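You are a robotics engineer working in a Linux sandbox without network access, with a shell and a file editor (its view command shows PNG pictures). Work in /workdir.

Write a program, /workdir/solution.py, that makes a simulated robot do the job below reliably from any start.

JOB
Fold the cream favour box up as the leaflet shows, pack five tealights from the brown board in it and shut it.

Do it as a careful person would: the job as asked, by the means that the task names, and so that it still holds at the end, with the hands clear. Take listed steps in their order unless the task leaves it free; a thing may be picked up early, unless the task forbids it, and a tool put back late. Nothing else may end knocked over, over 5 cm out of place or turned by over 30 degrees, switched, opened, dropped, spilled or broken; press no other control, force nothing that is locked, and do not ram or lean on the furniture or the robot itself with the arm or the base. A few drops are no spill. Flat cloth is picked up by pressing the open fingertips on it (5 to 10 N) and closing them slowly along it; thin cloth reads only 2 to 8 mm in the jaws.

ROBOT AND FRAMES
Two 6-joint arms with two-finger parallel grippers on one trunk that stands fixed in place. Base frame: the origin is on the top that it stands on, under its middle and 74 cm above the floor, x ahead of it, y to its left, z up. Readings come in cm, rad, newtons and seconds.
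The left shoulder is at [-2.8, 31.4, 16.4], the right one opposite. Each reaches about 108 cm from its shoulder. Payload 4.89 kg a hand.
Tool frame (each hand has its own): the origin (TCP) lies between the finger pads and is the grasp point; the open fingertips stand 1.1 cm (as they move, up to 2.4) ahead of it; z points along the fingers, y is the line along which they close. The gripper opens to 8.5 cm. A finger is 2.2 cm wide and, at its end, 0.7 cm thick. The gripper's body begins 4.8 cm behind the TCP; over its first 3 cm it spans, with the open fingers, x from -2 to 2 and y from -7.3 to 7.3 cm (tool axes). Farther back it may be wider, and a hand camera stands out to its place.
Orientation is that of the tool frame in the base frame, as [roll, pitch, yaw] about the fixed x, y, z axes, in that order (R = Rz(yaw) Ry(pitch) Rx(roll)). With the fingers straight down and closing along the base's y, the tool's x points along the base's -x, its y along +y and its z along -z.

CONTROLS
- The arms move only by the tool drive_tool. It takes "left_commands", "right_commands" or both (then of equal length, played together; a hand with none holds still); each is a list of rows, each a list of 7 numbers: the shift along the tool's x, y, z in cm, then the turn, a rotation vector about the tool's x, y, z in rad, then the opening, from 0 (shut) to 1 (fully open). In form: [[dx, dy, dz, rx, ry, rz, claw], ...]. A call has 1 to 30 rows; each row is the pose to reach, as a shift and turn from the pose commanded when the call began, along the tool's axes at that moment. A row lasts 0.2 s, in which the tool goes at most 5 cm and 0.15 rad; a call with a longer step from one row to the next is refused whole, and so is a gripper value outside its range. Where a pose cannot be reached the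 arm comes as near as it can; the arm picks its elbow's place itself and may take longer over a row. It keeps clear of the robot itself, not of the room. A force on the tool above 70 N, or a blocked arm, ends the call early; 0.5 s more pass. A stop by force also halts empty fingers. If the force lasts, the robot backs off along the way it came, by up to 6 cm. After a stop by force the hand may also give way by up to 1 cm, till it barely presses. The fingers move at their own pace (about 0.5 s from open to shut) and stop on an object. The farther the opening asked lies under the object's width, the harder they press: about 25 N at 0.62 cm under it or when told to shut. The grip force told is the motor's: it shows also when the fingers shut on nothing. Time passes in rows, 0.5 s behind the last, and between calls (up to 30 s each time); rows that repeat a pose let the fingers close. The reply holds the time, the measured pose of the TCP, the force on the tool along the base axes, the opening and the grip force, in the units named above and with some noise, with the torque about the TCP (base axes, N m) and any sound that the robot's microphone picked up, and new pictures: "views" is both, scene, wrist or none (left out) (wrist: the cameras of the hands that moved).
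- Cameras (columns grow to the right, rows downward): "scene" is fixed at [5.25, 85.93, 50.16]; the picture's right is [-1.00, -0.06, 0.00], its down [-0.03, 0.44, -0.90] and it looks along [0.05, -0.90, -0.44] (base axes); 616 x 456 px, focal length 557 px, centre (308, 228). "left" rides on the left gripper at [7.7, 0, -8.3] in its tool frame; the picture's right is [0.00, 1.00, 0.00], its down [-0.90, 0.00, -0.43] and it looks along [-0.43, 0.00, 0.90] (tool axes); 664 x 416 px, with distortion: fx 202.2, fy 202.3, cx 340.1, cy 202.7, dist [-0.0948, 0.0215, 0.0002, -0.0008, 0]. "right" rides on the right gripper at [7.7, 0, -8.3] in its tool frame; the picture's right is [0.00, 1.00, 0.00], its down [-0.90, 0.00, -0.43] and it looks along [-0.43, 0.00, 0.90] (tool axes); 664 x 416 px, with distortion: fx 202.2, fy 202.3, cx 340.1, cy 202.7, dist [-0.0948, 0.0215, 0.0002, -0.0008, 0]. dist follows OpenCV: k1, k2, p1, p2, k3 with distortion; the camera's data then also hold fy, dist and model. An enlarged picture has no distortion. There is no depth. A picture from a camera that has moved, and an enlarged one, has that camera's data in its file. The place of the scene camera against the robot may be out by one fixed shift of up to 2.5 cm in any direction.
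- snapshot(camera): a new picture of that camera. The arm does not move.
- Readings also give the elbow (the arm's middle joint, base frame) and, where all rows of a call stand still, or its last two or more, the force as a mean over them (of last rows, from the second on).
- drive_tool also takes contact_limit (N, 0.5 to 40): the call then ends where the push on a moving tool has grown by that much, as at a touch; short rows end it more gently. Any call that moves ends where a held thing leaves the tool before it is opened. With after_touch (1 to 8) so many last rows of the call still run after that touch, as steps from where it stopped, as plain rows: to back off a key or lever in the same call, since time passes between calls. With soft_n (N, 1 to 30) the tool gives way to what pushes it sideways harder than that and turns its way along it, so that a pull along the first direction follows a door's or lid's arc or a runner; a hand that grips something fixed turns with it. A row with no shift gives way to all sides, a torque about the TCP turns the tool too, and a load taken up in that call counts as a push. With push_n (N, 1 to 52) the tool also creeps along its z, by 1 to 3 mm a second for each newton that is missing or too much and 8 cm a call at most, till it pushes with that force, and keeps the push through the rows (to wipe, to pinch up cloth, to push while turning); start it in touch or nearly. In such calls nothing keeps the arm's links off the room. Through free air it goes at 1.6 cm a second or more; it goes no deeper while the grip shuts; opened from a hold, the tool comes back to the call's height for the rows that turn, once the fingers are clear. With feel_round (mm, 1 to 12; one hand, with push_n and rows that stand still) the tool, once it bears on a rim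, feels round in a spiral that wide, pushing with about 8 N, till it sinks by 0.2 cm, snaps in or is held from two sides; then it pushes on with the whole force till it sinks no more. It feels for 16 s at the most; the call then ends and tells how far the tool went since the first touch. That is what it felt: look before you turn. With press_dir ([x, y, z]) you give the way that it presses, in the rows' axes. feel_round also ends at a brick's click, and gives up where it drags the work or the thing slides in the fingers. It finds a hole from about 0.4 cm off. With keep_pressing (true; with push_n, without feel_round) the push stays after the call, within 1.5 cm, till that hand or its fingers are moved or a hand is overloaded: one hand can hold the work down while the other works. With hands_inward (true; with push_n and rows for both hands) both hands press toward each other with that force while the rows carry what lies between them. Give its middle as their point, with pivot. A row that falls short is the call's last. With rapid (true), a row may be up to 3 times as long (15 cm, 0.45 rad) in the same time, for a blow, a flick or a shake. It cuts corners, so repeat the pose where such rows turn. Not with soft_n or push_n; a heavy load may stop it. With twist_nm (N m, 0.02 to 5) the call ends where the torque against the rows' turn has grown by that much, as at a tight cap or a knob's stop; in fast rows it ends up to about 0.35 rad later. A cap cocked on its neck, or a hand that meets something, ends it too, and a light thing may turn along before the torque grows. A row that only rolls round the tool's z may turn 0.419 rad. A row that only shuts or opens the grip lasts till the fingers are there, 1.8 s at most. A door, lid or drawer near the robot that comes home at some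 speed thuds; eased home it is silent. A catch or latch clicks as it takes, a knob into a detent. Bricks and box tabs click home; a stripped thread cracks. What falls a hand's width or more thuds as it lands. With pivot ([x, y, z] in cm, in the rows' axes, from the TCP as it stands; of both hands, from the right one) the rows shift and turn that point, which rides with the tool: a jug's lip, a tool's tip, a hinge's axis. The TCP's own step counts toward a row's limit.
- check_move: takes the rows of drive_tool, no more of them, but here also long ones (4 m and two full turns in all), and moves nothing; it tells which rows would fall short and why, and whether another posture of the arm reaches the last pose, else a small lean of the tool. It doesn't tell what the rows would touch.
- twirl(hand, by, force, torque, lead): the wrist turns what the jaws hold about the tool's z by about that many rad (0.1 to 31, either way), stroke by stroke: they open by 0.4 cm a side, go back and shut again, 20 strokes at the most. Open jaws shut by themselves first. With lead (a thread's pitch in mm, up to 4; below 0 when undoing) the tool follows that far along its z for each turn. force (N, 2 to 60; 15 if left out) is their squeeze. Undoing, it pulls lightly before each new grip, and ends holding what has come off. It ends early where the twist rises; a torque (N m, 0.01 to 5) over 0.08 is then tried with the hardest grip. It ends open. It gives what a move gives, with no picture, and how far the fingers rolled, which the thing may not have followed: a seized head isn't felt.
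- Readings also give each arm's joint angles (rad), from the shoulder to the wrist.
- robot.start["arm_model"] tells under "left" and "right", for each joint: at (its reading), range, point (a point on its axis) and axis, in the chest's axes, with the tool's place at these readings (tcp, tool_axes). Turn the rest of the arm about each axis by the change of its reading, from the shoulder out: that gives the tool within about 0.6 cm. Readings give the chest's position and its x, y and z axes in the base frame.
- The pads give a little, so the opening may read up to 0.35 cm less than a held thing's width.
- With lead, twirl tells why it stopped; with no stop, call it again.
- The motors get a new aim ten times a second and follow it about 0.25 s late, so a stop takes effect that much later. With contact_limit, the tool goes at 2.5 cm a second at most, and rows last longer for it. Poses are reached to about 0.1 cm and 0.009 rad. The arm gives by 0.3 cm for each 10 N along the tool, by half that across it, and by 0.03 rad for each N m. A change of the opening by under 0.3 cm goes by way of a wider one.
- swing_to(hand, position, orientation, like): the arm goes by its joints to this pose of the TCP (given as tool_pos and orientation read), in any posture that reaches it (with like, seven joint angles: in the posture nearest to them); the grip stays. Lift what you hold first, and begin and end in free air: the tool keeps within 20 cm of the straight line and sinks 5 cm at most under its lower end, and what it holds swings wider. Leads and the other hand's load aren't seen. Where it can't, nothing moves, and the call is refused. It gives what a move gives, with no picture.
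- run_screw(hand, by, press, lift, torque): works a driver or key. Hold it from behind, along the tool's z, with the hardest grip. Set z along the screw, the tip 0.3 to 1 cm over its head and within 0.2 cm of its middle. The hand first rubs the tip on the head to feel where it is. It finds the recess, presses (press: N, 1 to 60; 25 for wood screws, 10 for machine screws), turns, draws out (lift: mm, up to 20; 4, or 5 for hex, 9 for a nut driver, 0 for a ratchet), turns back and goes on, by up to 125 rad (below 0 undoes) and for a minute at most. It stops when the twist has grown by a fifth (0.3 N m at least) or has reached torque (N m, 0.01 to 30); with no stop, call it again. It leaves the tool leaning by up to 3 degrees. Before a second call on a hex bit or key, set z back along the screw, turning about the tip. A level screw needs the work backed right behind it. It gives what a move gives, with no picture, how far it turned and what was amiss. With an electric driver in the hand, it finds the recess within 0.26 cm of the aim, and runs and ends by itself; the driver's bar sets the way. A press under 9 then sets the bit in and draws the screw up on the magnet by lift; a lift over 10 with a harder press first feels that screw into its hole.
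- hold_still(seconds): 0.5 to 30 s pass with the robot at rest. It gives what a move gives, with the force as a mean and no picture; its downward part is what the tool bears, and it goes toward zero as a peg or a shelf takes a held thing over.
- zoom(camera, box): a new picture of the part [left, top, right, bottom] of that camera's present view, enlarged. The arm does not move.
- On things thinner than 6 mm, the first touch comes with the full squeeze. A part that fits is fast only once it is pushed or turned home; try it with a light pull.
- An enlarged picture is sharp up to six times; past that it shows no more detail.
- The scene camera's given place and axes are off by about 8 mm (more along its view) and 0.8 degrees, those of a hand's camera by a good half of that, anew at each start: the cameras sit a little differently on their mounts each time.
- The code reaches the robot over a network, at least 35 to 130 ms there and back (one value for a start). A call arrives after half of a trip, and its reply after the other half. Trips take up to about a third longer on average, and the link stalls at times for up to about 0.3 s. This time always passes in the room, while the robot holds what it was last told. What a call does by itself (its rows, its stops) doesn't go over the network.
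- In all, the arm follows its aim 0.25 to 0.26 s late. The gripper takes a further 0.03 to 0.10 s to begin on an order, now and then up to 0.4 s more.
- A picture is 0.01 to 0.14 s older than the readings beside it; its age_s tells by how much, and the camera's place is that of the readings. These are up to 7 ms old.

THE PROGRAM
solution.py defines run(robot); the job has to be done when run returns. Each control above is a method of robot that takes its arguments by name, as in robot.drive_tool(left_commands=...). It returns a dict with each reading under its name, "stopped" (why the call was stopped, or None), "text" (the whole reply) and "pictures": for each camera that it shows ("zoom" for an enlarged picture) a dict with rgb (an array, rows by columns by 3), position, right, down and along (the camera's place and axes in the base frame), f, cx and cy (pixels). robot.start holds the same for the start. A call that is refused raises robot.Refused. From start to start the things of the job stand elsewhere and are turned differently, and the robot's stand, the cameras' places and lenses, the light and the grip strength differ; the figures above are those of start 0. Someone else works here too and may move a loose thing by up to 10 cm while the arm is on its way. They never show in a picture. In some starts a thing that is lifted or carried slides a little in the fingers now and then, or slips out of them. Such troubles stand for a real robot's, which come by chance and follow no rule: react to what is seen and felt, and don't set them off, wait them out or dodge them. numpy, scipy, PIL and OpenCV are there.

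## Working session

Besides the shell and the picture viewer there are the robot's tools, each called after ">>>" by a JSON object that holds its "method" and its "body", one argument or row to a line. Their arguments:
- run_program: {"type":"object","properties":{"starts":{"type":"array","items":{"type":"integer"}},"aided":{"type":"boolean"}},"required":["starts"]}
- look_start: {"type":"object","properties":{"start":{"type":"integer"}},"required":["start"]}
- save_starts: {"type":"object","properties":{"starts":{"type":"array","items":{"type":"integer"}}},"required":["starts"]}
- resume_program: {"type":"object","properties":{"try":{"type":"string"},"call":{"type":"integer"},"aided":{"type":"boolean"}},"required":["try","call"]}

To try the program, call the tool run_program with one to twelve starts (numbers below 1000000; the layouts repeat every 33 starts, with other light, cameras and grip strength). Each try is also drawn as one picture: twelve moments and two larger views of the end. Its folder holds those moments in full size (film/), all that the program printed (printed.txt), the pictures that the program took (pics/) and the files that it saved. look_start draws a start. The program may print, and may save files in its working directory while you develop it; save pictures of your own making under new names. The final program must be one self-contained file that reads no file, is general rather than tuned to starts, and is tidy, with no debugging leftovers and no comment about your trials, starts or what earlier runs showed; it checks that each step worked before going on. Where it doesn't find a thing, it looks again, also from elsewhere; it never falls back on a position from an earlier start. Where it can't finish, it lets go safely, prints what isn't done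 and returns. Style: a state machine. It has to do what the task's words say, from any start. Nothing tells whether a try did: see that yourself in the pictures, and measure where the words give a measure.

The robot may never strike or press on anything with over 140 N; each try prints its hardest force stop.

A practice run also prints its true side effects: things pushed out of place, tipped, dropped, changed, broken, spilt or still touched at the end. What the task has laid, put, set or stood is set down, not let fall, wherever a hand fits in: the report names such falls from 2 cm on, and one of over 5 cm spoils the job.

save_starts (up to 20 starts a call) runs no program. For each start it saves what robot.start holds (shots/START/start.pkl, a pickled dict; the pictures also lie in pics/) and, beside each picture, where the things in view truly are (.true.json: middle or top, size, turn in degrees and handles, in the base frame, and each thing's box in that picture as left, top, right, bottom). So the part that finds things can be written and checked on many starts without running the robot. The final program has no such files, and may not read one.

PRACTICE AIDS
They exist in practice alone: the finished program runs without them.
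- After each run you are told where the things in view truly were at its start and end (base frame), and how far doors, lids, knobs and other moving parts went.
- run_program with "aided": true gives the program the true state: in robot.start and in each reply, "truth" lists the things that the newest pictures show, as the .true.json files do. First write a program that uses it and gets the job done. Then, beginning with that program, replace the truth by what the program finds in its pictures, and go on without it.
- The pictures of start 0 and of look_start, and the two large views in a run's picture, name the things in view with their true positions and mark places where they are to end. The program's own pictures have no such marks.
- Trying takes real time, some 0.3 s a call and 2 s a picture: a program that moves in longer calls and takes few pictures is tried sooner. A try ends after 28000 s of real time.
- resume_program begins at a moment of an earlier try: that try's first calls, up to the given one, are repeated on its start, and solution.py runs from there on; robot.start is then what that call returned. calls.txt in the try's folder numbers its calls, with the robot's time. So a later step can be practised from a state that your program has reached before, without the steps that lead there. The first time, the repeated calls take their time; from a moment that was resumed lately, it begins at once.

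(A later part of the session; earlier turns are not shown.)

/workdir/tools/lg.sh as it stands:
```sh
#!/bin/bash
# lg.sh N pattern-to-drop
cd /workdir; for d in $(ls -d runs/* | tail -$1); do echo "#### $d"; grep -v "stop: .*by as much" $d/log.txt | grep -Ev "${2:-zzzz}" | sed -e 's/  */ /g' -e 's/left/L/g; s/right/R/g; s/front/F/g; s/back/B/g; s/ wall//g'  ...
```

```bash
cd /workdir; grep -h -m1 "as much" runs/038_start1/log.txt; tools/lg.sh 3 "plan |touch|preload|stroke|rest f|shift|== |lifted|carried| open [0-9]" 130
```

```text
   stop: stopped in row 1 (left hand): the force on the tool changed by as much as was asked; the commanded pose now lies on the row's line, as far along as the tool got |  [ 0.05 -0.13  2.6   1.95  1.26 -2.19]
#### runs/038_start1
survey [ 18.1 16.4 149. ] [ 16.6 -21.3 82. ] [ 47.1 3.3 -95. ] 5
[9] t=10.1 view L [ 18.1 16.4 149. ] 
 [25] over f [ 5.8 -0.3 7.5] w 0.0 hf 35.3 L side=143.4 L F ear=-20.0 L B ear=-20.0 
[32] t=59.1 view R [ 18.1 16.5 148. ] L side=85.0 L B ear=-7.6 L F ear=-5.5
TROUBLE the card is not at the expected height
[40] t=75.5 view R [ 18.1 16.5 148. ] L side=75.5
 [56] over f [ 4.3 -2.2 7. ] w 0.0 hf 35.2 R B ear=-24.8 R side=145.1 R F ear=-24.8 
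[63] t=123.2 view L [ 18.1 16.5 149. ] R side=85.9 R B ear=-10.9 R F ear=-10.9
 [74] gripped f [ 3.6 2. -0.1] w 0.3 hf 36.8 
 [75] ear 50 f [-0.6 0.8 -2.4] w 0.26 hf 36.9 L F ear=50.1 
 [79] ear over f [ 0.8 -3. -3.4] w 0.32 hf 35.8 L F ear=149.3 
[89] t=171.0 view R [ 18.2 16.5 149. ] L F ear=86.9
 [101] gripped f [-2.6 0.1 0.2] w 0.31 hf 33.0 
 [102] ear 50 f [-2.8 2.4 -0.8] w 0.31 hf 31.4 L B ear=49.4 
 [106] ear over f [-4.3 4.5 -3.4] w 0.31 hf 30.9 L B ear=148.9 L side=69.7 
[116] t=226.0 view R [ 18.3 16.6 149. ] L B ear=86.7
 [129] gripped f [ 1.3 -1.7 0.3] w 0.34 hf 33.3 L F ear=75.2 L side=71.9 
 [130] ear 50 f [ 0.1 -0.4 0.1] w 0.26 hf 33.2 R B ear=49.7 
 [134] ear over f [0.2 5.6 2.2] w 0.31 hf 31.6 R B ear=149.6 
[144] t=288.2 view R [ 18.4 16.6 149. ] R B ear=86.7
[154] t=329.1 view L [ 16.6 9.3 107. ] L side=77.2
 [165] gripped f [ 0.6 -1.5 -0.1] w 0.26 hf 37.1 
 [166] ear 50 f [-2.1 -1.5 0.2] w 0.32 hf 37.8 R F ear=50.1 
 [170] ear over f [-1.9 5.7 0.1] w 0.32 hf 36.4 R F ear=150.7 
[180] t=376.4 view R [ 16.6 9.5 108. ] R F ear=87.8
 [196] bent f [ 4.6 -1.5 2.3] w 0.01 hf 33.3 inner=24.8 top=31.4 F=9.6 
 [198] rise f [1.7 0.2 2.7] w 0.01 hf 33.2 inner=21.5 F=68.7 
 [200] up f [ 4.7 -1. 3.3] w 0.01 hf 33.4 inner=28.4 top=29.3 F=91.7 R F ear=112.2 
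 [202] over f [2.6 1.5 4.2] w 0.01 hf 32.6 inner=61.0 top=22.8 R F ear=106.6 L F ear=94.9 
 [204] rolled f [0.6 0.4 3.3] w 0.01 hf 34.4 top=29.9 F=86.8 R F ear=89.5 L F ear=88.8 
 [206] open f [1.4 0.3 4.2] w 6.13 hf 33.7 inner=69.5 F=39.8 
 [208] catch f [ 9.5 -2.7 13.8] w 4.56 hf 34.1 inner=93.3 top=32.0 F=44.5 R F ear=144.4 L F ear=124.7 R side=90.0 
 [210] tuck (-4.3, 2.2) None f [-0.3 -0.1 0.5] w 2.63 hf 33.1 inner=103.7 F=31.3 R F ear=102.3 top=65.8 L F ear=101.0 R side=80.8 
 [212] tuck (-4.8, 2.2) None f [-0.3 -0.1 2.4] w 2.09 hf 33.5 F=26.6 R F ear=97.5 top=63.9 L F ear=97.2 
 [214] tuck (-5.3, 2.45) None f [-0.4 -0.6 2.7] w 1.56 hf 33.5 F=25.0 top=59.3 
 [216] tuck (-5.85, 2.7) None f [-1.9 0.5 0.8] w 0.92 hf 33.1 top=56.6 
 [219] tuck (-5.85, 2.9) 0 f [ 0.5 -0.5 2.4] w 0.0 hf 34.0 inner=102.1 F=29.5 R F ear=101.8 L F ear=100.1 
 [221] tuck (-4.3, 2.2) None f [-0.3 0.4 3.7] w 2.58 hf 32.4 inner=109.1 F=24.9 R F ear=95.0 top=58.6 L F ear=94.8 
 [223] tuck (-4.2, 1.2) None f [0.5 0. 2.3] w 2.58 hf 33.4 inner=120.4 R F ear=89.5 top=60.9 L F ear=88.8 
 [225] tuck (-4.6, 1.0) None f [-2.3 -1.2 2.1] w 2.3 hf 33.4 inner=122.7 
 [227] tuck (-5.2, 1.2) None f [-1.6 1.5 1. ] w 1.67 hf 33.5 top=58.4 
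 [230] tuck (-5.85, 1.4) 0 f [-0.5 0.3 1.9] w 0.0 hf 33.0 F=31.4 top=54.6 R F ear=92.3 L F ear=92.3 
 [232] tuck (-4.3, 2.2) None f [0.7 0.1 1.7] w 2.57 hf 33.0 inner=118.5 F=28.7 R F ear=94.5 top=51.6 L F ear=94.4 
[241] t=452.6 view R [ 16.5 9.4 108. ] inner=71.3 R F ear=89.5 L F ear=88.7 L side=74.4 top=33.1
#### runs/038_start11
survey [13.4 22.5 3. ] [ 15.9 -22.6 -110. ] [ 47.9 2. -90. ] 5
[10] t=14.4 view R [13.4 22.5 3. ] 
 [28] over f [ 4.2 -2.5 7.4] w 0.01 hf 33.5 R F ear=-27.0 R side=146.0 R B ear=-27.0 
[35] t=76.1 view R [13.3 22.5 4. ] R side=86.4 R B ear=-12.1 R F ear=-12.1
[45] t=108.0 view R [21.1 17.6 2. ] 
 [63] over f [4. 2.4 7.5] w 0.0 hf 36.8 L side=143.4 L F ear=-19.9 L B ear=-19.9 
[70] t=164.6 view R [21.3 17.6 3. ] L side=84.9 L B ear=-7.8 L F ear=-7.8
 [83] gripped f [ 3.1 0.3 -0.7] w 0.33 hf 35.9 
 [84] ear 50 f [ 3.2 2.9 -0.1] w 0.33 hf 34.9 L F ear=50.8 
 [88] ear over f [ 0.4 2.5 -1.4] w 0.34 hf 34.9 L F ear=150.3 
[98] t=219.0 view R [21.4 17.5 3. ] L F ear=87.4
 [111] gripped f [ 0.5 -0.6 0.1] w 0.28 hf 38.4 
 [112] ear 50 f [ 1. -3.1 2.6] w 0.28 hf 36.2 R F ear=50.0 
 [116] ear over f [-0.6 -7.9 4.2] w 0.35 hf 35.8 R F ear=147.5 
[126] t=273.3 view R [21.5 17.5 3. ] R F ear=86.7
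 [139] gripped f [ 2.3 -0.5 0.3] w 0.31 hf 35.8 
 [140] ear 50 f [ 0.1 1.8 -0.4] w 0.28 hf 35.6 R B ear=50.0 
 [144] ear over f [-0.2 5.7 -1.7] w 0.38 hf 36.1 R B ear=146.3 R side=84.2 
[154] t=336.3 view R [21.4 17.5 3. ] R B ear=86.8
[164] t=361.4 view R [24.9 10.7 -1. ] 
 [176] gripped f [ 2.6 -0.6 -0.3] w 0.31 hf 36.0 
 [177] ear 50 f [-1. -5.8 2.2] w 0.31 hf 36.6 L B ear=50.8 
 [181] ear over f [ 0.8 -2.1 3.5] w 0.27 hf 35.8 L B ear=150.4 
[191] t=418.3 view R [25. 10.7 -1. ] L B ear=88.0
 [207] bent f [ 4.3 -1.1 1.2] w 0.0 hf 34.9 inner=20.0 top=39.7 F=5.6 
 [209] rise f [1. 0.5 4. ] w 0.0 hf 35.7 inner=17.3 F=66.1 
 [211] up f [3.1 0.8 1.2] w 0.0 hf 34.9 top=41.7 F=91.1 R F ear=95.6 L F ear=100.0 
 [213] over f [ 0.7 -0.5 4.5] w 0.0 hf 33.8 inner=21.2 top=57.4 R F ear=98.3 
 [215] rolled f [ 1.5 -0.1 3.9] w 0.0 hf 33.6 top=59.3 
 [217] open f [-1.5 0.6 3.5] w 6.06 hf 35.4 top=64.2 inner=25.8 R side=84.0 F=86.3 L F ear=90.2 R F ear=92.5 
 [219] catch f [ 0.4 -0.7 3.6] w 4.37 hf 34.0 top=52.5 inner=59.9 F=89.3 L F ear=92.1 
 [221] tuck (-4.3, 2.2) None f [ 0.4 0.6 11.7] w 2.63 hf 34.0 top=49.6 inner=100.4 R side=85.8 L F ear=90.0 R F ear=90.0 
 [223] tuck (-4.8, 2.2) None f [-4.3 1.9 3.2] w 2.2 hf 34.4 top=51.5 inner=106.4 L side=86.5 
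 [225] tuck (-5.3, 2.45) None f [-5.8 4.3 -0.9] w 1.77 hf 34.2 top=53.9 inner=111.0 
 [227] tuck (-5.85, 2.7) None f [-5.4 2.4 -4. ] w 1.03 hf 34.5 top=57.6 inner=120.3 R side=87.5 
 [230] tuck (-5.85, 2.9) 0 f [-5.6 2.1 -3.6] w 0.93 hf 34.6 
 [232] tuck (-4.3, 2.2) None f [ 0.7 -0.4 3. ] w 2.63 hf 36.0 top=48.2 inner=104.1 
 [234] tuck (-4.2, 1.2) None f [0.2 0.1 3.9] w 2.63 hf 35.8 inner=109.1 
 [236] tuck (-4.6, 1.0) None f [ 0.4 -0.7 5.8] w 2.24 hf 35.8 inner=111.9 top=50.4 
 [238] tuck (-5.2, 1.2) None f [-2.1 -0.1 0.2] w 1.63 hf 35.9 inner=117.4 top=52.8 
 [241] tuck (-5.85, 1.4) 0 f [-1.2 -1.3 -6.5] w 0.95 hf 36.0 inner=121.3 top=58.1 
 [243] tuck (-4.3, 2.2) None f [0.1 2.4 0.7] w 2.65 hf 34.6 inner=105.0 top=47.8 
[251] t=491.3 view R [25.1 10.7 -1. ] inner=71.1 R side=83.5 R F ear=87.5 top=32.8 F=51.6
#### runs/038_start17
survey [20.5 19.9 19. ] [ 20.2 -13.4 25. ] [ 47.2 11.7 -88. ] 5
[10] t=14.0 view R [20.5 19.9 19. ] 
 [28] over f [4.1 2.6 6. ] w 0.0 hf 35.2 L side=143.8 L F ear=-21.1 L B ear=-21.1 
[35] t=72.2 view R [20.7 20. 19. ] L side=85.2 L B ear=-8.7 L F ear=-8.8
 [51] over f [4.5 3.8 8.6] w 0.0 hf 30.4 R B ear=-27.9 R side=146.8 R F ear=-27.9 
[58] t=123.5 view L [20.7 20. 19. ] R side=87.0 R F ear=-13.1 R B ear=-13.1
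 [68] ear 20 f [-0.9 0.5 -0.3] w 0.0 hf 32.7 L F ear=16.4 L side=87.4 
 [71] ear 50 f [-0.2 -0. 0.3] w 0.0 hf 32.3 L F ear=52.4 L side=92.0 
 [75] over f [-0.6 0. 0. ] w 0.0 hf 31.8 L F ear=149.4 L side=79.6 
[82] t=165.8 view R [20.8 20. 19. ] L F ear=88.7
 [93] ear 20 f [-0.1 -0.2 -0.1] w 0.0 hf 30.8 L B ear=14.5 L side=91.9 
 [96] ear 50 f [ 19. -17.1 6.6] w 0.0 hf 29.5 L B ear=27.7 
 [100] over f [ 0.3 -1.2 2.9] w 0.0 hf 28.9 L B ear=149.3 L side=78.5 R F ear=-10.3 
[107] t=217.4 view R [23.9 17.8 26. ] L B ear=88.5 L side=81.5
[117] t=261.4 view L [ 17.9 20.8 -20. ] 
 [128] ear 20 f [ 0.8 -0.5 0.4] w 0.0 hf 36.9 R F ear=19.8 
 [131] ear 50 f [ 0.1 -1.1 0.1] w 0.0 hf 38.7 R F ear=48.2 
 [135] over f [ 0.5 -0.1 -0.1] w 0.0 hf 38.5 R F ear=145.6 R side=83.3 
[142] t=303.6 view R [ 18. 20.8 -20. ] R F ear=86.3
 [152] ear 20 f [-0.3 -0.9 -0.2] w 0.0 hf 32.5 R B ear=17.5 
 [155] ear 50 f [-0.6 0.7 -0.4] w 0.0 hf 31.2 R B ear=46.6 
 [159] over f [-0. 0.3 -0.4] w 0.0 hf 32.0 R B ear=147.8 
[166] t=345.8 view R [ 18. 20.7 -20. ] R B ear=87.6
 [182] bent f [ 4.4 -1. 1.6] w 0.0 hf 18.9 inner=19.9 top=35.5 F=8.5 
 [184] rise f [2.1 0.6 2.8] w 0.0 hf 18.8 inner=16.8 F=67.3 
 [186] up f [3.3 1.7 1.9] w 0.0 hf 19.6 F=93.4 R F ear=108.4 L F ear=113.9 
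 [188] over f [-1.5 -0.3 14. ] w 0.0 hf 20.1 inner=23.9 top=39.5 R side=71.4 F=96.5 R F ear=118.8 L F ear=125.2 
 [190] rolled f [1.4 3.9 9.7] w 0.0 hf 21.8 inner=26.5 R F ear=123.5 L F ear=123.1 
 [192] open f [-0.8 -0.3 5.9] w 6.22 hf 21.2 inner=23.1 R side=69.8 R F ear=120.7 L F ear=118.4 
 [194] catch f [ 1.9 -3. 5.1] w 4.76 hf 21.7 L F ear=120.3 
 [196] tuck (-4.3, 2.2) None f [-7.3 -8.3 31.7] w 4.53 hf 21.6 top=27.9 inner=48.5 F=91.7 R F ear=115.0 L F ear=110.6 
 [198] tuck (-4.2, 1.2) None f [-6.6 -9. 35.8] w 4.98 hf 21.6 top=22.3 inner=56.6 F=93.9 R F ear=119.5 R side=71.6 L F ear=113.9 
 stop: stopped in row 2 (R hand): the held thing L the tool; the commanded pose is now the measured one | [ 0.03 -0.19 2.63 2.04 1
 stop: stopped in row 1 (R hand): the held thing L the tool; the commanded pose is now the measured one | [ 0.02 -0.21 2.64 2.05 1
 stop: stopped in row 1 (R hand): the held thing L the tool; the commanded pose is now the measured one | [ 0.02 -0.22 2.65 2.06 1
 stop: stopped in row 1 (R hand): the held thing L the tool; the commanded pose is now the measured one | [ 0.02 -0.23 2.65 2.06 1
 stop: stopped in row 1 (R hand): the held thing L the tool; the commanded pose is now the measured one | [ 0.01 -0.26 2.67 2.08 1
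 [205] tuck (-4.6, 1.0) None f [-13.1 -11.9 50.7] w 4.02 hf 55.0 top=23.9 inner=73.2 F=85.9 R side=79.5 R F ear=107.9 L F ear=100.
 [207] tuck (-5.2, 1.2) None f [-11.7 -9.3 44. ] w 4.52 hf 59.6 L F ear=88.7 
 [210] tuck (-5.85, 1.4) 0 f [-12.1 -2.9 39.7] w 3.53 hf 54.5 top=22.0 inner=83.5 F=77.6 R side=81.8 R F ear=96.0 L F ear=87.0 
 [212] lift f [-11.3 -0.9 31.5] w 3.49 hf 51.2 
 [214] out f [-10.5 -2.3 33.3] w 3.44 hf 49.6 inner=85.1 F=72.9 R F ear=89.3 
 [216] tuck (-4.3, 2.2) None f [ 0.1 0.3 24.9] w 3.58 hf 51.3 top=27.5 inner=78.9 F=79.3 R F ear=98.9 
 stop: stopped in row 2 (R hand): the held thing L the tool; the commanded pose is now the measured one | [ 0.03 -0.27 2.67 2.09 1
 [219] tuck (-4.8, 2.2) None f [-4. -0.9 19.6] w 3.56 hf 43.3 top=30.3 inner=76.2 R F ear=87.4 
 stop: stopped in row 2 (R hand): the held thing L the tool; the commanded pose is now the measured one | [ 0.02 -0.25 2.65 2.06 1
 [222] tuck (-5.3, 2.45) None f [-7.6 1.6 13.5] w 3.52 hf 46.0 
 [224] tuck (-5.85, 2.7) None f [-8. 1.6 12.2] w 3.46 hf 44.8 
 [227] tuck (-5.85, 2.9) 0 f [-4.6 3.3 8.5] w 3.46 hf 42.4 top=28.5 inner=78.0 
 [229] lift f [-1.1 3.7 5.4] w 3.52 hf 43.3 
 [231] out f [-5. 1.5 7.4] w 3.51 hf 42.9 
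 [233] tuck (-4.3, 2.2) None f [-0.1 -6. 23.5] w 3.66 hf 44.8 top=26.9 F=90.3 inner=72.6 R F ear=103.4 L F ear=92.0 
[241] t=443.1 view R [ 18.5 21.9 -19. ] inner=48.5 R F ear=86.2 R side=70.5 top=21.2 F=55.1 L F ear=88.7
```

```bash
cd /workdir; ls; ls src tools; wc -l src/*; cat mk.sh; ls runs | tail -20
```

```text
__pycache__
e1.py
e10.py
e2.py
e3.py
e4.py
e5.py
e6.py
e7.py
e8.py
e9.py
kin0.py
lib0.py
lib1.py
mk.sh
ops1.py
ops2.py
pics
plan1.py
runs
shots
solution.py
src
start0
tmp
tools
src:
a_geom.py
b_rig.py
c_eyes.py
d_plan.py
e_fold.py
f_pack.py
x1.py
x2.py
y_truth.py
z_dev.py

tools:
crop.py
dry.py
ed.py
geo.py
lay.py
layouts.py
lg.sh
mont.py
top.py
  339 src/a_geom.py
  191 src/b_rig.py
   29 src/c_eyes.py
  208 src/d_plan.py
  226 src/e_fold.py
   97 src/f_pack.py
   25 src/x1.py
   18 src/x2.py
   47 src/y_truth.py
   21 src/z_dev.py
 1201 total
#!/bin/bash
cd /workdir; cat src/a_geom.py src/b_rig.py src/c_eyes.py src/d_plan.py src/e_fold.py src/f_pack.py src/z_dev.py "$@" > solution.py; python3 -m pyflakes solution.py 2>/dev/null; python3 -m py_compile solution.py
027_start11
028_start11
029_start11
030_start11
031_start11
031_start44
034_start11
034_start14
034_start2
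035_start11
036_start1
036_start2
036_start3
037_start1
037_start11
037_start14
037_start3
038_start1
038_start11
038_start17
```

```bash
cd /workdir; cat src/a_geom.py
```

```text
"""Fold the favour box as its leaflet shows, pack five tealights in it and shut it.

Lengths are in cm and angles in degrees, except joint angles. For every fold one hand presses the
card down while the other bends a panel well past its final angle, since creases spring back.
"""
import re
from collections import namedtuple

import cv2
import numpy as np
from scipy import ndimage, optimize
from scipy.spatial.transform import Rotation

X, Y, Z = np.eye(3)
Pose = namedtuple('Pose', 'p R w')  # TCP position, tool axes, opening


class Trouble(Exception):
    """A step cannot go on as planned."""


# ---------------------------------------------------------------- geometry

def norm(v):
    return np.linalg.norm(v, axis=-1)


def unit(v):
    v = np.asarray(v, float)
    return v / np.maximum(norm(v), 1e-9)[..., None]


def sind(a):
    return np.sin(np.radians(a))


def cosd(a):
    return np.cos(np.radians(a))


def rot(axis, angle):
    return Rotation.from_rotvec(unit(axis) * np.radians(angle)).as_matrix()


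def rot_z(angle):
    c, s = cosd(angle), sind(angle)
    o = 0 * c
    return np.stack([np.stack(row, -1) for row in ((c, -s, o), (s, c, o), (o, o, o + 1))], -2)


def turn_between(a, b):
    return Rotation.from_matrix(a.T @ b).as_rotvec()


def frame(z, y):
    """Tool axes with the fingers along z, closing as nearly along y as they can."""
    z = unit(z)
    y = unit(y - z * (y * z).sum(-1, keepdims=True))
    return np.stack([np.cross(y, z), y, z], -1)


def apply(R, p):
    return (R @ np.asarray(p, float)[..., None])[..., 0]


def vec(*parts):
    return np.stack(np.broadcast_arrays(*parts), -1).astype(float)


def chain(a, b, n):
    return [a + (b - a) * t for t in np.linspace(0, 1, n)]


def rect(x0, x1, y0, y1):
    return [(x0, y0), (x1, y0), (x1, y1), (x0, y1)]


def to_world(place, points):
    """Points (n, 3) of a thing that stands at place = (x, y, yaw), or at each of many places."""
    place = np.asarray(place, float)
    return points @ np.swapaxes(rot_z(place[..., 2]), -1, -2) + (place * [1, 1, 0])[..., None, :]


def to_local(place, points):
    place = np.asarray(place, float)
    return (points - (place * [1, 1, 0])[..., None, :]) @ rot_z(place[..., 2])


def pose_at(place, pose):
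    place = np.asarray(place, float)
    turn = rot_z(place[..., 2])
    return Pose(apply(turn, pose.p) + place * [1, 1, 0], turn @ pose.R, pose.w)


def shifted(pose, step):
    return pose._replace(p=pose.p + step)


def gaps(a, ra, b, rb):
    """Smallest distance between two sets of spheres."""
    a, b = a.astype('f'), b.astype('f')
    d = a @ np.swapaxes(-2 * b, -1, -2)
    d += (a * a).sum(-1)[..., :, None]
    d += (b * b).sum(-1)[..., None, :]
    np.sqrt(np.abs(d, out=d), out=d)
    d -= np.add.outer(ra + np.zeros(a.shape[-2]), rb + np.zeros(b.shape[-2])).astype('f')
    return d.reshape(*d.shape[:-2], -1).min(-1)


def least(*values):
    return np.minimum.reduce(np.broadcast_arrays(*values))


def search(score, low, high, enough, rng, first=1200, rounds=14):
    """Evolutionary search in a box. score(candidates, floor) may skip what falls under floor."""
    low, high = np.array(low, float), np.array(high, float)
    new = rng.uniform(low, high, (first, len(low)))
    best, values = new[:0], np.zeros(0)
    for i in range(rounds):
        values = np.r_[values, score(new, values[-1] if i else -15)]
        order = np.argsort(-values)[:40]
        best, values = np.r_[best, new][order], values[order]
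        if values[0] > enough:
            break
        steps = rng.normal(size=(400, len(low))) * (rng.random((400, len(low))) < .4)
        new = np.clip(best[rng.integers(0, 40, 400)] + steps * (high - low) * .15 * .85 ** i, low, high)
    return values[0], best[0]


# ---------------------------------------------------------------- the robot's shape
# The left arm (side -1) mirrors the right one (side 1). An arm is a string of spheres:
# foot, shoulder, upper arm, elbow, forearm, wrist, gripper, camera and fingers.

FOOT = np.array([6, -42, 16.4])
JOINT_LOW = np.array([-1.6, -1.5, .4, -1, .45, -2.95])
JOINT_HIGH = np.array([2.3, 1.8, 2.76, 4.6, 2.7, 2.95])
RADII = np.repeat([10.4, 8.3, 5.5, 8.2, 7, 5.2, 4.6, 6.4, 4.6, 4.4, 3.8, 4.6, 4.1, 2.7, 1.2, 2, 1.2],
                  [4, 4, 7, 5, 3, 1, 3, 4, 2, 2, 1, 2, 3, 1, 1, 4, 4])
UPPER, ELBOW, WRIST, HAND, TIPS = 8, 17, 29, 36, 47
MAST = np.array(chain(vec(0, 0, 10), vec(-17, 0, 80), 24) + chain(vec(-10, 0, 10), vec(6, 0, 10), 7)
                + [vec(0, 0, 4), vec(-17, 0, 82)])
MAST_RADII = np.repeat([3.2, 2.7, 4.8, 10], [24, 7, 1, 1])
TIP_CORNERS = np.array([[x, y, 0] for x in (1.1, -1.1) for y in (.65, -.65)])
STIFFNESS = 30  # N per cm


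def tip_length(width):
    """How far the fingertips stand ahead of the TCP at this opening."""
    return 2.4 - 5.715 * (.995 - np.sqrt(1 - ((np.asarray(width) / 2 - .577) / 5.715) ** 2))


def tip_at(point, R, width):
    return Pose(point - tip_length(width) * R[..., 2], R, width)


def inverse(side, pose):
    """Joint angles for a pose, and whether they are usable."""
    mirror = np.array([1, side, 1.])
    z, x = pose.R[..., 2] * mirror, pose.R[..., 0] * mirror
    centre = pose.p * mirror - 24.2 * z - FOOT
    radius = norm(centre[..., :2])
    q1 = np.arctan2(centre[..., 1], centre[..., 0]) - np.arcsin(np.minimum(13.4 / radius, 1))
    q1 = (q1 + 2.2) % (2 * np.pi) - 2.2
    out = vec(np.cos(q1), np.sin(q1), 0)
    across = np.cross(Z, out)
    q5 = np.arccos(np.clip((z * across).sum(-1), -1, 1))
    link = unit(np.cross(z, across))
    pitch = np.arctan2(-link[..., 2], (link * out).sum(-1))
    wrist = centre - 10 * link
    u, h = (wrist * out).sum(-1), wrist[..., 2]
    bend = (u * u + h * h - 42.5 ** 2 - 39.2 ** 2) / (2 * 42.5 * 39.2)
    q3 = np.arccos(np.clip(bend, -1, 1))
    q2 = np.arctan2(u, h) - np.arctan2(39.2 * np.sin(q3), 42.5 + 39.2 * np.cos(q3))
    q4 = (q2 + q3 - pitch + 1.335) % (2 * np.pi) - 1.335
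    q6 = np.arctan2((np.cross(-link, x) * z).sum(-1), (-link * x).sum(-1))
    q = vec(q1, q2, q3, q4, q5, q6)
    return q, joints_usable(q) & (radius > 14)


def joints_usable(q, slack=0.):
    """Within the limits and away from singular postures."""
    q2, q23, pitch = q[..., 1], q[..., 1] + q[..., 2], q[..., 1] + q[..., 2] - q[..., 3]
    reach = 42.5 * np.sin(q2) + 39.2 * np.sin(q23) + 10 * np.cos(pitch)
    return (q > JOINT_LOW - slack).all(-1) & (q < JOINT_HIGH + slack).all(-1) & (reach > 8 - 30 * slack)


def forward(side, q, width=0.):
    """The tool's pose and the arm's spheres at these joint angles."""
    q1, q2, q3, q4, q5, q6 = (q[..., i, None] for i in range(6))
    out = np.cos(q1) * X + np.sin(q1) * Y
    n = np.cross(Z, out)
    upper = np.sin(q2) * out + np.cos(q2) * Z
    fore = np.sin(q2 + q3) * out + np.cos(q2 + q3) * Z
    pitch = q2 + q3 - q4
    link = np.cos(pitch) * out - np.sin(pitch) * Z
    z = n * np.cos(q5) - (np.sin(pitch) * out + np.cos(pitch) * Z) * np.sin(q5)
    x = -link * np.cos(q6) - np.cross(z, link) * np.sin(q6)
    y = np.cross(z, x)
    foot = FOOT + 0 * out
    shoulder, elbow = foot + 13.8 * n, foot + .7 * n + 42.5 * upper
    wrist1 = elbow + 39.2 * fore
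    wrist2 = wrist1 + 12.7 * n
    wrist3 = wrist2 + 10 * link
    tcp = wrist3 + 24.2 * z
    w = np.asarray(width, float)[..., None]
    tip = tcp + tip_length(w) * z
    spheres = (chain(foot - 10 * Z, foot + 2 * Z, 4) + chain(shoulder - 10 * n, shoulder + 2 * n, 4)
               + chain(shoulder + 4 * upper, shoulder + 40 * upper, 9) + chain(elbow + 2 * n, elbow + 14 * n, 3)
               + chain(elbow + fore, elbow + 36 * fore, 9) + chain(wrist1 - 2 * n, wrist1 + 12 * n, 4)
               + chain(wrist2 + 3 * link, wrist2 + 11 * link, 3) + chain(wrist3 - 2 * z, wrist3 + 15.5 * z, 5)
               + [tcp + 8.2 * x - 9.4 * z, tcp + 5.5 * x - 12 * z]
               + [tip + s * (w / 2 + 1.1) * y - 5.2 * z for s in (1, -1)]
               + [tcp + s * (w / 4 + 3.2) * y - 7.2 * z for s in (1, -1)]
               + [tip + s * (w / 2 + .3) * y - h * z for s in (1, -1) for h in (1.2, 3)])
    mirror = np.array([1, side, 1.])
    x, z = x * mirror, z * mirror
    return Pose(tcp * mirror, np.stack([x, np.cross(z, x), z], -1), width), np.stack(spheres, -2) * mirror


def arm_gap(a, b):
    return np.minimum(gaps(a[..., ELBOW:, :], RADII[ELBOW:], b, RADII),
                      gaps(a[..., :ELBOW, :], RADII[:ELBOW], b[..., ELBOW:, :], RADII[ELBOW:]))


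# ---------------------------------------------------------------- the box's shape
# Box frame: origin in the middle of the base, y toward the lid. A state maps panels to fold angles.

CARD = .3
Panel = namedtuple('Panel', 'parent hinge out length outline')
PANELS = {
    'base': Panel(None, 0 * X, X, 0, rect(-8.66, 8.66, -6.69, 6.66)),
    'front wall': Panel('base', -6.69 * Y, -Y, 5.29, rect(-8.66, 8.66, -11.98, -6.69)),
    'wall top': Panel('front wall', -11.98 * Y, -Y, .68, rect(-8.66, 8.66, -12.66, -11.98)),
    'inner wall': Panel('wall top', -12.66 * Y, -Y, 5.24, rect(-8.3, 8.3, -17.9, -12.66)),
    'back wall': Panel('base', 6.66 * Y, Y, 5.28, rect(-8.66, 8.66, 6.66, 11.94)),
    'lid': Panel('back wall', 11.94 * Y, Y, 12.46, rect(-8.18, 8.18, 11.94, 24.25)),
    'flap': Panel('lid', 24.25 * Y, Y, 4.45, [(-8.1, 24.25), (8.1, 24.25), (7, 28.7), (-7, 28.7)]),
}
for sx, hand in ((-1, 'left'), (1, 'right')):
    PANELS[hand + ' side'] = Panel('base', sx * 8.66 * X, sx * X, 5.26, rect(sx * 8.66, sx * 13.92, -6.31, 6.31))
    PANELS[hand + ' wing'] = Panel('lid', sx * 8.18 * X, sx * X, 4., [
        (sx * x, y) for x, y in ((8.18, 12.5), (10.6, 14.5), (12.2, 18), (12.2, 22.5), (8.18, 23.8))])
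    for sy, end in ((-1, 'front'), (1, 'back')):
        PANELS[f'{hand} {end} ear'] = Panel(hand + ' side', sy * 6.31 * Y, sy * Y, 5.9, [
            (sx * x, sy * y) for x, y in ((9, 6.31), (13.7, 6.31), (13.7, 10.7), (12.2, 12.2), (9, 12.2))])
SIDES = ['left side', 'right side']
EARS = ['left front ear', 'right front ear', 'left back ear', 'right back ear']
FRONT = ['front wall', 'wall top', 'inner wall']
LID_FLAPS = ['left wing', 'right wing', 'flap']


def folded(name, points, state):
    """Where points of a panel of the flat blank come to lie."""
    points = np.array(points, float)
    while name != 'base':
        panel = PANELS[name]
        if state.get(name):
            hinge = panel.hinge + CARD / 2 * Z
            points = hinge + (points - hinge) @ rot(np.cross(panel.out, Z), state[name]).T
        name = panel.parent
    return points


def standing_sides(state):
    return [name for name in SIDES if state.get(name, 0) > 50]


def along(outline, step):
    corners = np.array(outline, float)
    return np.concatenate([np.linspace(a, b, int(norm(b - a) / step) + 1, endpoint=False)
                           for a, b in zip(corners, np.roll(corners, -1, 0))])


def thinned(points):
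    return points[np.unique(np.round(points / 1.5), axis=0, return_index=True)[1]]


def box_points(state):
    return thinned(np.concatenate([folded(name, vec(*along(panel.outline, 2.2).T, CARD / 2), state)
                                   for name, panel in PANELS.items()]))


def raised(points):
    return np.r_[points[points[:, 2] > 1.5], [-50 * Z]]


# ---------------------------------------------------------------- the room

BOARD = np.array([8.5, 12, .9])  # half width, half length, thickness
LEAFLET = np.array([21, 9.65, 26.5])  # half width, half depth, height
LIGHT_RADIUS, LIGHT_HEIGHT = 2.1, 2.


class Room:
    """Where things were last seen, and how much room that leaves."""

    def __init__(self):
        self.box = self.board = self.leaflet = None  # places (x, y, yaw)
        self.state = {}
        self.lights = np.zeros((0, 3))  # middles of the tealights outside the box
        self.table_edge = None

    def leaflet_gap(self, points, radii):
        if self.leaflet is None:
            return (points[..., 2] - radii - LEAFLET[2]).min(-1)
        x, y, z = np.moveaxis(to_local(self.leaflet, points), -1, 0)
        slope = .551 * z - .834 * (y + LEAFLET[1]) - .5
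        return (np.maximum.reduce([abs(x) - LEAFLET[0], abs(y) - LEAFLET[1], z - LEAFLET[2], slope]) - radii).min(-1)

    def arm_gap(self, spheres):
        """Room round an arm. It stays over the table; only an elbow on the box's side may overhang."""
        def part(first, last=None):
            return spheres[..., first:last, :], RADII[first:last]
        x, y, z = np.moveaxis(part(UPPER)[0], -1, 0)
        r = RADII[UPPER:]
        y = abs(y) if self.board is None else y * np.sign(self.board[1])
        gap = least(gaps(*part(32), *part(0, 14)), gaps(*part(WRIST, 31), *part(0, 4)) + 2,
                    gaps(*part(UPPER), MAST, MAST_RADII), (z - r)[..., :TIPS - UPPER].min(-1),
                    (least(60 - x, 34 + x, 61 - y, 78 + y) - r).min(-1), self.leaflet_gap(*part(WRIST)))
        return gap

    def light_gap(self, spheres, lights=None):
        lights = self.lights if lights is None else lights
        return gaps(spheres[..., HAND:, :], RADII[HAND:], np.r_[lights, [-50 * Z]], 1.5)

    def box_gap(self, places, points):
        """Room round the box's points at each of these places. Flat card slides under the robot."""
        world, z = to_world(places, points), points[:, 2]
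        beside = abs(to_local(self.board, world))[..., :2] - BOARD[:2]
        beside = norm(np.maximum(beside, 0)) + np.minimum(beside.max(-1), 0)
        feet = norm(np.abs(world[..., :2] * [0, 1]) + world[..., :2] * [1, 0] - [FOOT[0], -FOOT[1]])
        high = z > 6.5
        return least(self.leaflet_gap(world, 0), np.maximum(beside, z - 3).min(-1),
                     (norm(world[..., :2]) - 5 + 20 * (z < .8)).min(-1), (feet - 10.8 + 11 * (z < 2)).min(-1),
                     gaps(world[:, high], 0, MAST, MAST_RADII) if high.any() else 9,
                     gaps(world, 0, np.r_[self.lights, [-50 * Z]], LIGHT_RADIUS),
                     self.table_edge - 8 - places[:, 0], places[:, 0] - 3)
```

```bash
cd /workdir; cat src/b_rig.py src/c_eyes.py
```

```text
# ---------------------------------------------------------------- moving

class Arm:
    def __init__(self, name, reply):
        self.name, self.side = name, 1 if name == 'right' else -1
        self.holding = False
        self.read(reply)
        self.aim = self.pose

    def read(self, reply):
        def get(key):
            return np.array(reply[f'{self.name}_{key}'], float)
        axes = Rotation.from_euler('xyz', get('orientation')).as_matrix()
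        self.pose = Pose(get('tool_pos'), axes, float(np.clip(get('gripper_width'), 0, 8.5)))
        self.force = get('ft_force')
        self.q = np.delete(get('joint angles'), 2)

    def spheres(self):
        return forward(self.side, self.q, self.pose.w)[1]


class Rig:
    """Both arms, moved along checked paths."""

    def __init__(self, robot, room):
        self.robot, self.room = robot, room
        self.arms = [Arm('left', robot.start), Arm('right', robot.start)]
        self.rng = np.random.default_rng(0)
        self.lost_hold = False

    def other(self, arm):
        return self.arms[arm is self.arms[0]]

    def call(self, name, **arguments):
        try:
            reply = getattr(self.robot, name)(**arguments)
        except self.robot.Refused as why:
            raise Trouble(f'{name} was refused: {why}')
        DEV.called(name, reply)  #DEV
        for arm in self.arms:
            if arm.name + '_tool_pos' in reply:
                arm.read(reply)
        return reply

    def play(self, paths, step=4., turn=.14, wait=0, **options):
        """Move the arms through poses. A hand that holds the card down keeps pressing meanwhile.
        Returns whether a contact limit ended the move."""
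        count = len(next(iter(paths.values())))
        paths = {**{arm: [arm.aim] * count for arm in self.arms if arm.holding}, **paths}
        rows = {arm: [arm.aim] for arm in paths}
        for i in range(count):
            legs = {arm: (rows[arm][-1], path[i], turn_between(rows[arm][-1].R, path[i].R))
                    for arm, path in paths.items()}
            n = int(max(max(norm(b.p - a.p) / step, norm(r) / turn) for a, b, r in legs.values()) + .999) or 1
            for arm, (a, b, r) in legs.items():
                rows[arm] += [Pose(a.p + (b.p - a.p) * t, a.R @ Rotation.from_rotvec(r * t).as_matrix(), b.w)
                              for t in np.arange(1, n + 1) / n]
        rows = {arm: poses[1:] + poses[-1:] * wait for arm, poses in rows.items()}
        while any(rows.values()):
            n = min(next((i for i, pose in enumerate(poses[:30]) if norm(turn_between(arm.aim.R, pose.R)) > 2.6),
                         min(30, len(poses))) for arm, poses in rows.items())
            commands = {arm.name + '_commands': [
                [*map(float, arm.aim.R.T @ (p - arm.aim.p)), *map(float, turn_between(arm.aim.R, R)), float(w / 8.5)]
                for p, R, w in poses[:n]] for arm, poses in rows.items()}
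            reply = self.call('drive_tool', views='none', **commands, **options)
            stopped = reply['stopped'] or ('out of reach' in reply['text'] and 'a pose was out of reach')
            if not stopped:
                for arm in rows:
                    arm.aim, rows[arm] = rows[arm][n - 1], rows[arm][n:]
                continue
            DEV.log('   stop:', stopped[:400], '|', DEV.extra(reply), *[a.q for a in rows])  #DEV
            for arm in rows:
                arm.aim = arm.pose._replace(w=arm.aim.w)
            if 'left the tool' in stopped:
                self.lost_hold = True
                done = int(re.search(r'row (\d+)', stopped)[1]) - 1
                return self.play({arm: poses[done:] for arm, poses in rows.items()}, 4.9, .149, **options)
            if 'as much as was asked' in stopped:
                return True
            raise Trouble(stopped)
        return False

    def spheres_at(self, arm, poses):
        """The arm's spheres at these poses, and the room round each."""
        poses = Pose(*map(np.array, zip(*poses)))
        q, usable = inverse(arm.side, poses)
        spheres = forward(arm.side, q, poses.w)[1]
        return spheres, np.where(usable, self.room.arm_gap(spheres), -20)

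    def path_gap(self, arm, poses):
        """The room round an arm along these poses, with the other arm parked at its best."""
        spheres, gap = self.spheres_at(arm, poses)
        q = inverse(arm.side, Pose(*map(np.array, zip(*poses))))[0]
        if gap.min() < 0 or abs(np.diff(q, axis=0)).max(initial=0) > 2:
            return min(gap.min(), -1)
        return min(gap.min(), self.parkings(self.other(arm), spheres[::3])[2].max() - 1)

    def parkings(self, arm, others):
        """Raised postures of an arm: joint angles, poses, and their gaps to these spheres of the other arm."""
        q = np.array([[q1, -.12, bend, bend - .12, np.pi / 2, np.clip(arm.q[5], -1.5, 1.5)]
                      for q1 in (1.7, 1.3, .9, .5, 0, -.4) for bend in (1.2, .7)])
        poses, spheres = forward(arm.side, q, np.zeros(len(q)))
        gap = arm_gap(others[:, None], spheres[None]).min(0)
        return q, poses, np.where(self.room.arm_gap(spheres) > 1.5, gap, -20)

    def route(self, arm, goal, width, margin):
        """Joint angles along a free way to goal, by two random trees; None if there is none."""
        start, others = arm.q, self.other(arm).spheres()
        box = np.zeros((1, 3)) if self.room.box is None else to_world(self.room.box, box_points(self.room.state))

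        def line(a, b):
            return np.linspace(a, b, int(abs(a - b).max() / .04) + 2)

        def clearance(q):
            spheres = forward(arm.side, q, width + 0 * q[:, 0])[1]
            hand, radii = spheres[:, WRIST:], RADII[WRIST:]
            return least(self.room.arm_gap(spheres), arm_gap(spheres, others), (hand[..., 2] - radii).min(-1) - 6,
                         gaps(hand, radii, raised(box), 0))

        def free(q):
            need = least(margin, ends[0] - .3 + 4 * abs(q - start).max(1), ends[1] - .3 + 4 * abs(q - goal).max(1))
            return (clearance(q) > need) & joints_usable(q, .08)

        def nearest(tree, q):
            return min(tree, key=lambda branch: abs(branch[-1] - q).sum())

        ends = clearance(np.array([start, goal]))
        if arm_gap(forward(arm.side, goal, width)[1], others) < .2:
            return None
        trees, way = [[[start]], [[goal]]], [start, goal]
        if not free(line(start, goal)).all():
            for i in range(600):
                growing, facing = trees[i % 2], trees[1 - i % 2]
                q = growing[self.rng.integers(len(growing))][-1] + self.rng.normal(size=6) * [.4, .3, .3, .3, .2, .4]
                branch = nearest(growing, q)
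                leg = line(branch[-1], q)
                reached = np.cumprod(free(leg)).sum()
                if reached < 3:
                    continue
                growing.append(branch + [leg[reached - 1]])
                meeting = nearest(facing, leg[reached - 1])
                if free(line(leg[reached - 1], meeting[-1])).all():
                    way = (growing[-1] + meeting[::-1])[::-1 if i % 2 else 1]
                    break
            else:
                return None
        legs, i = [], 0
        while i < len(way) - 1:
            j = next((j for j in range(len(way) - 1, i + 1, -1) if free(line(way[i], way[j])).all()), i + 1)
            legs.append(line(way[i], way[j]))
            i = j
        return np.concatenate(legs)

    def travel(self, arm, goal, may_park=True):
        """Bring a hand through free air to a pose."""
        q, usable = inverse(arm.side, goal)
        if not usable:
            raise Trouble('a pose is out of reach')
        for margin in (3, 1.5):
            way = self.route(arm, q, max(goal.w, arm.pose.w), margin)
            if way is not None:
                break
        else:
            if not may_park or self.other(arm).holding:
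                raise Trouble(f'no free way for the {arm.name} arm')
            self.park(self.other(arm), forward(arm.side, np.linspace(arm.q, q, 8), np.zeros(8))[1])
            return self.travel(arm, goal, False)
        p, R, _ = forward(arm.side, way)[0]
        rows = [0]
        for i in range(1, len(way) - 1):
            if norm(p[i + 1] - p[rows[-1]]) > 4.8 or norm(turn_between(R[rows[-1]], R[i + 1])) > .148:
                rows.append(i)
        self.play({arm: [Pose(p[i], R[i], goal.w) for i in rows[1:]] + [goal]}, 4.9, .149, wait=1)
        arm.aim = arm.pose._replace(w=goal.w)

    def park(self, arm, others, first=True):
        """Take an arm up out of the way of these spheres of the other arm."""
        q, poses, gap = self.parkings(arm, others)
        blocked = self.parkings(arm, self.other(arm).spheres()[None])[2] < 2
        best = np.argmax(least(gap, 7) - .3 * abs(q - arm.q).max(1) - abs(q[:, 0] - .6) - blocked * (2 if first else 30))
        if blocked[best] and first:
            self.park(self.other(arm), forward(arm.side, q[best][None], np.zeros(1))[1], False)
        self.travel(arm, Pose(poses.p[best], poses.R[best], 0.), False)

    def make_way(self, arm, poses):
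        """Park the other arm if it stands near these poses."""
        spheres, idle = self.spheres_at(arm, poses)[0], self.other(arm)
        if arm_gap(spheres, idle.spheres()).min() < 5:
            self.park(idle, spheres)


# ---------------------------------------------------------------- looking

class Eyes:
    def __init__(self, rig):
        self.rig, self.room = rig, rig.room

    def go_look(self, target, yaws, heights, favourite=None):
        """Bring a hand's camera over a point, with the other hand out of the view. Returns the arm."""
        rig, options = self.rig, []
        for arm in rig.arms:
            for rank, height in enumerate(heights):
                for yaw in yaws:
                    for lean in (0, -15, 15):
                        R = rot_z(yaw) @ frame(vec(0, sind(lean), -cosd(lean)), Y)
                        pose = Pose(target - height * R[:, 2] - 3 * R[:, 0], R, 0.)
                        turn = abs(inverse(arm.side, pose)[0] - arm.q).max()
                        value = min(rig.path_gap(arm, [pose]), 3) - .3 * rank - .03 * abs(lean) - .1 * turn
                        options.append((value + .4 * (arm is favourite), arm, pose))
        value, arm, pose = max(options, key=lambda option: option[0])
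        if value < 0:
            raise Trouble('no hand can look from there')
        idle, spheres = rig.other(arm), rig.spheres_at(arm, [pose])[0]
        sight = np.array(chain(target, pose.p, 5))
        if arm_gap(spheres, idle.spheres()).min() < 5 or gaps(idle.spheres()[ELBOW:], RADII[ELBOW:], sight, 0) < 14:
            rig.park(idle, spheres)
        rig.travel(arm, pose)
        return arm
```

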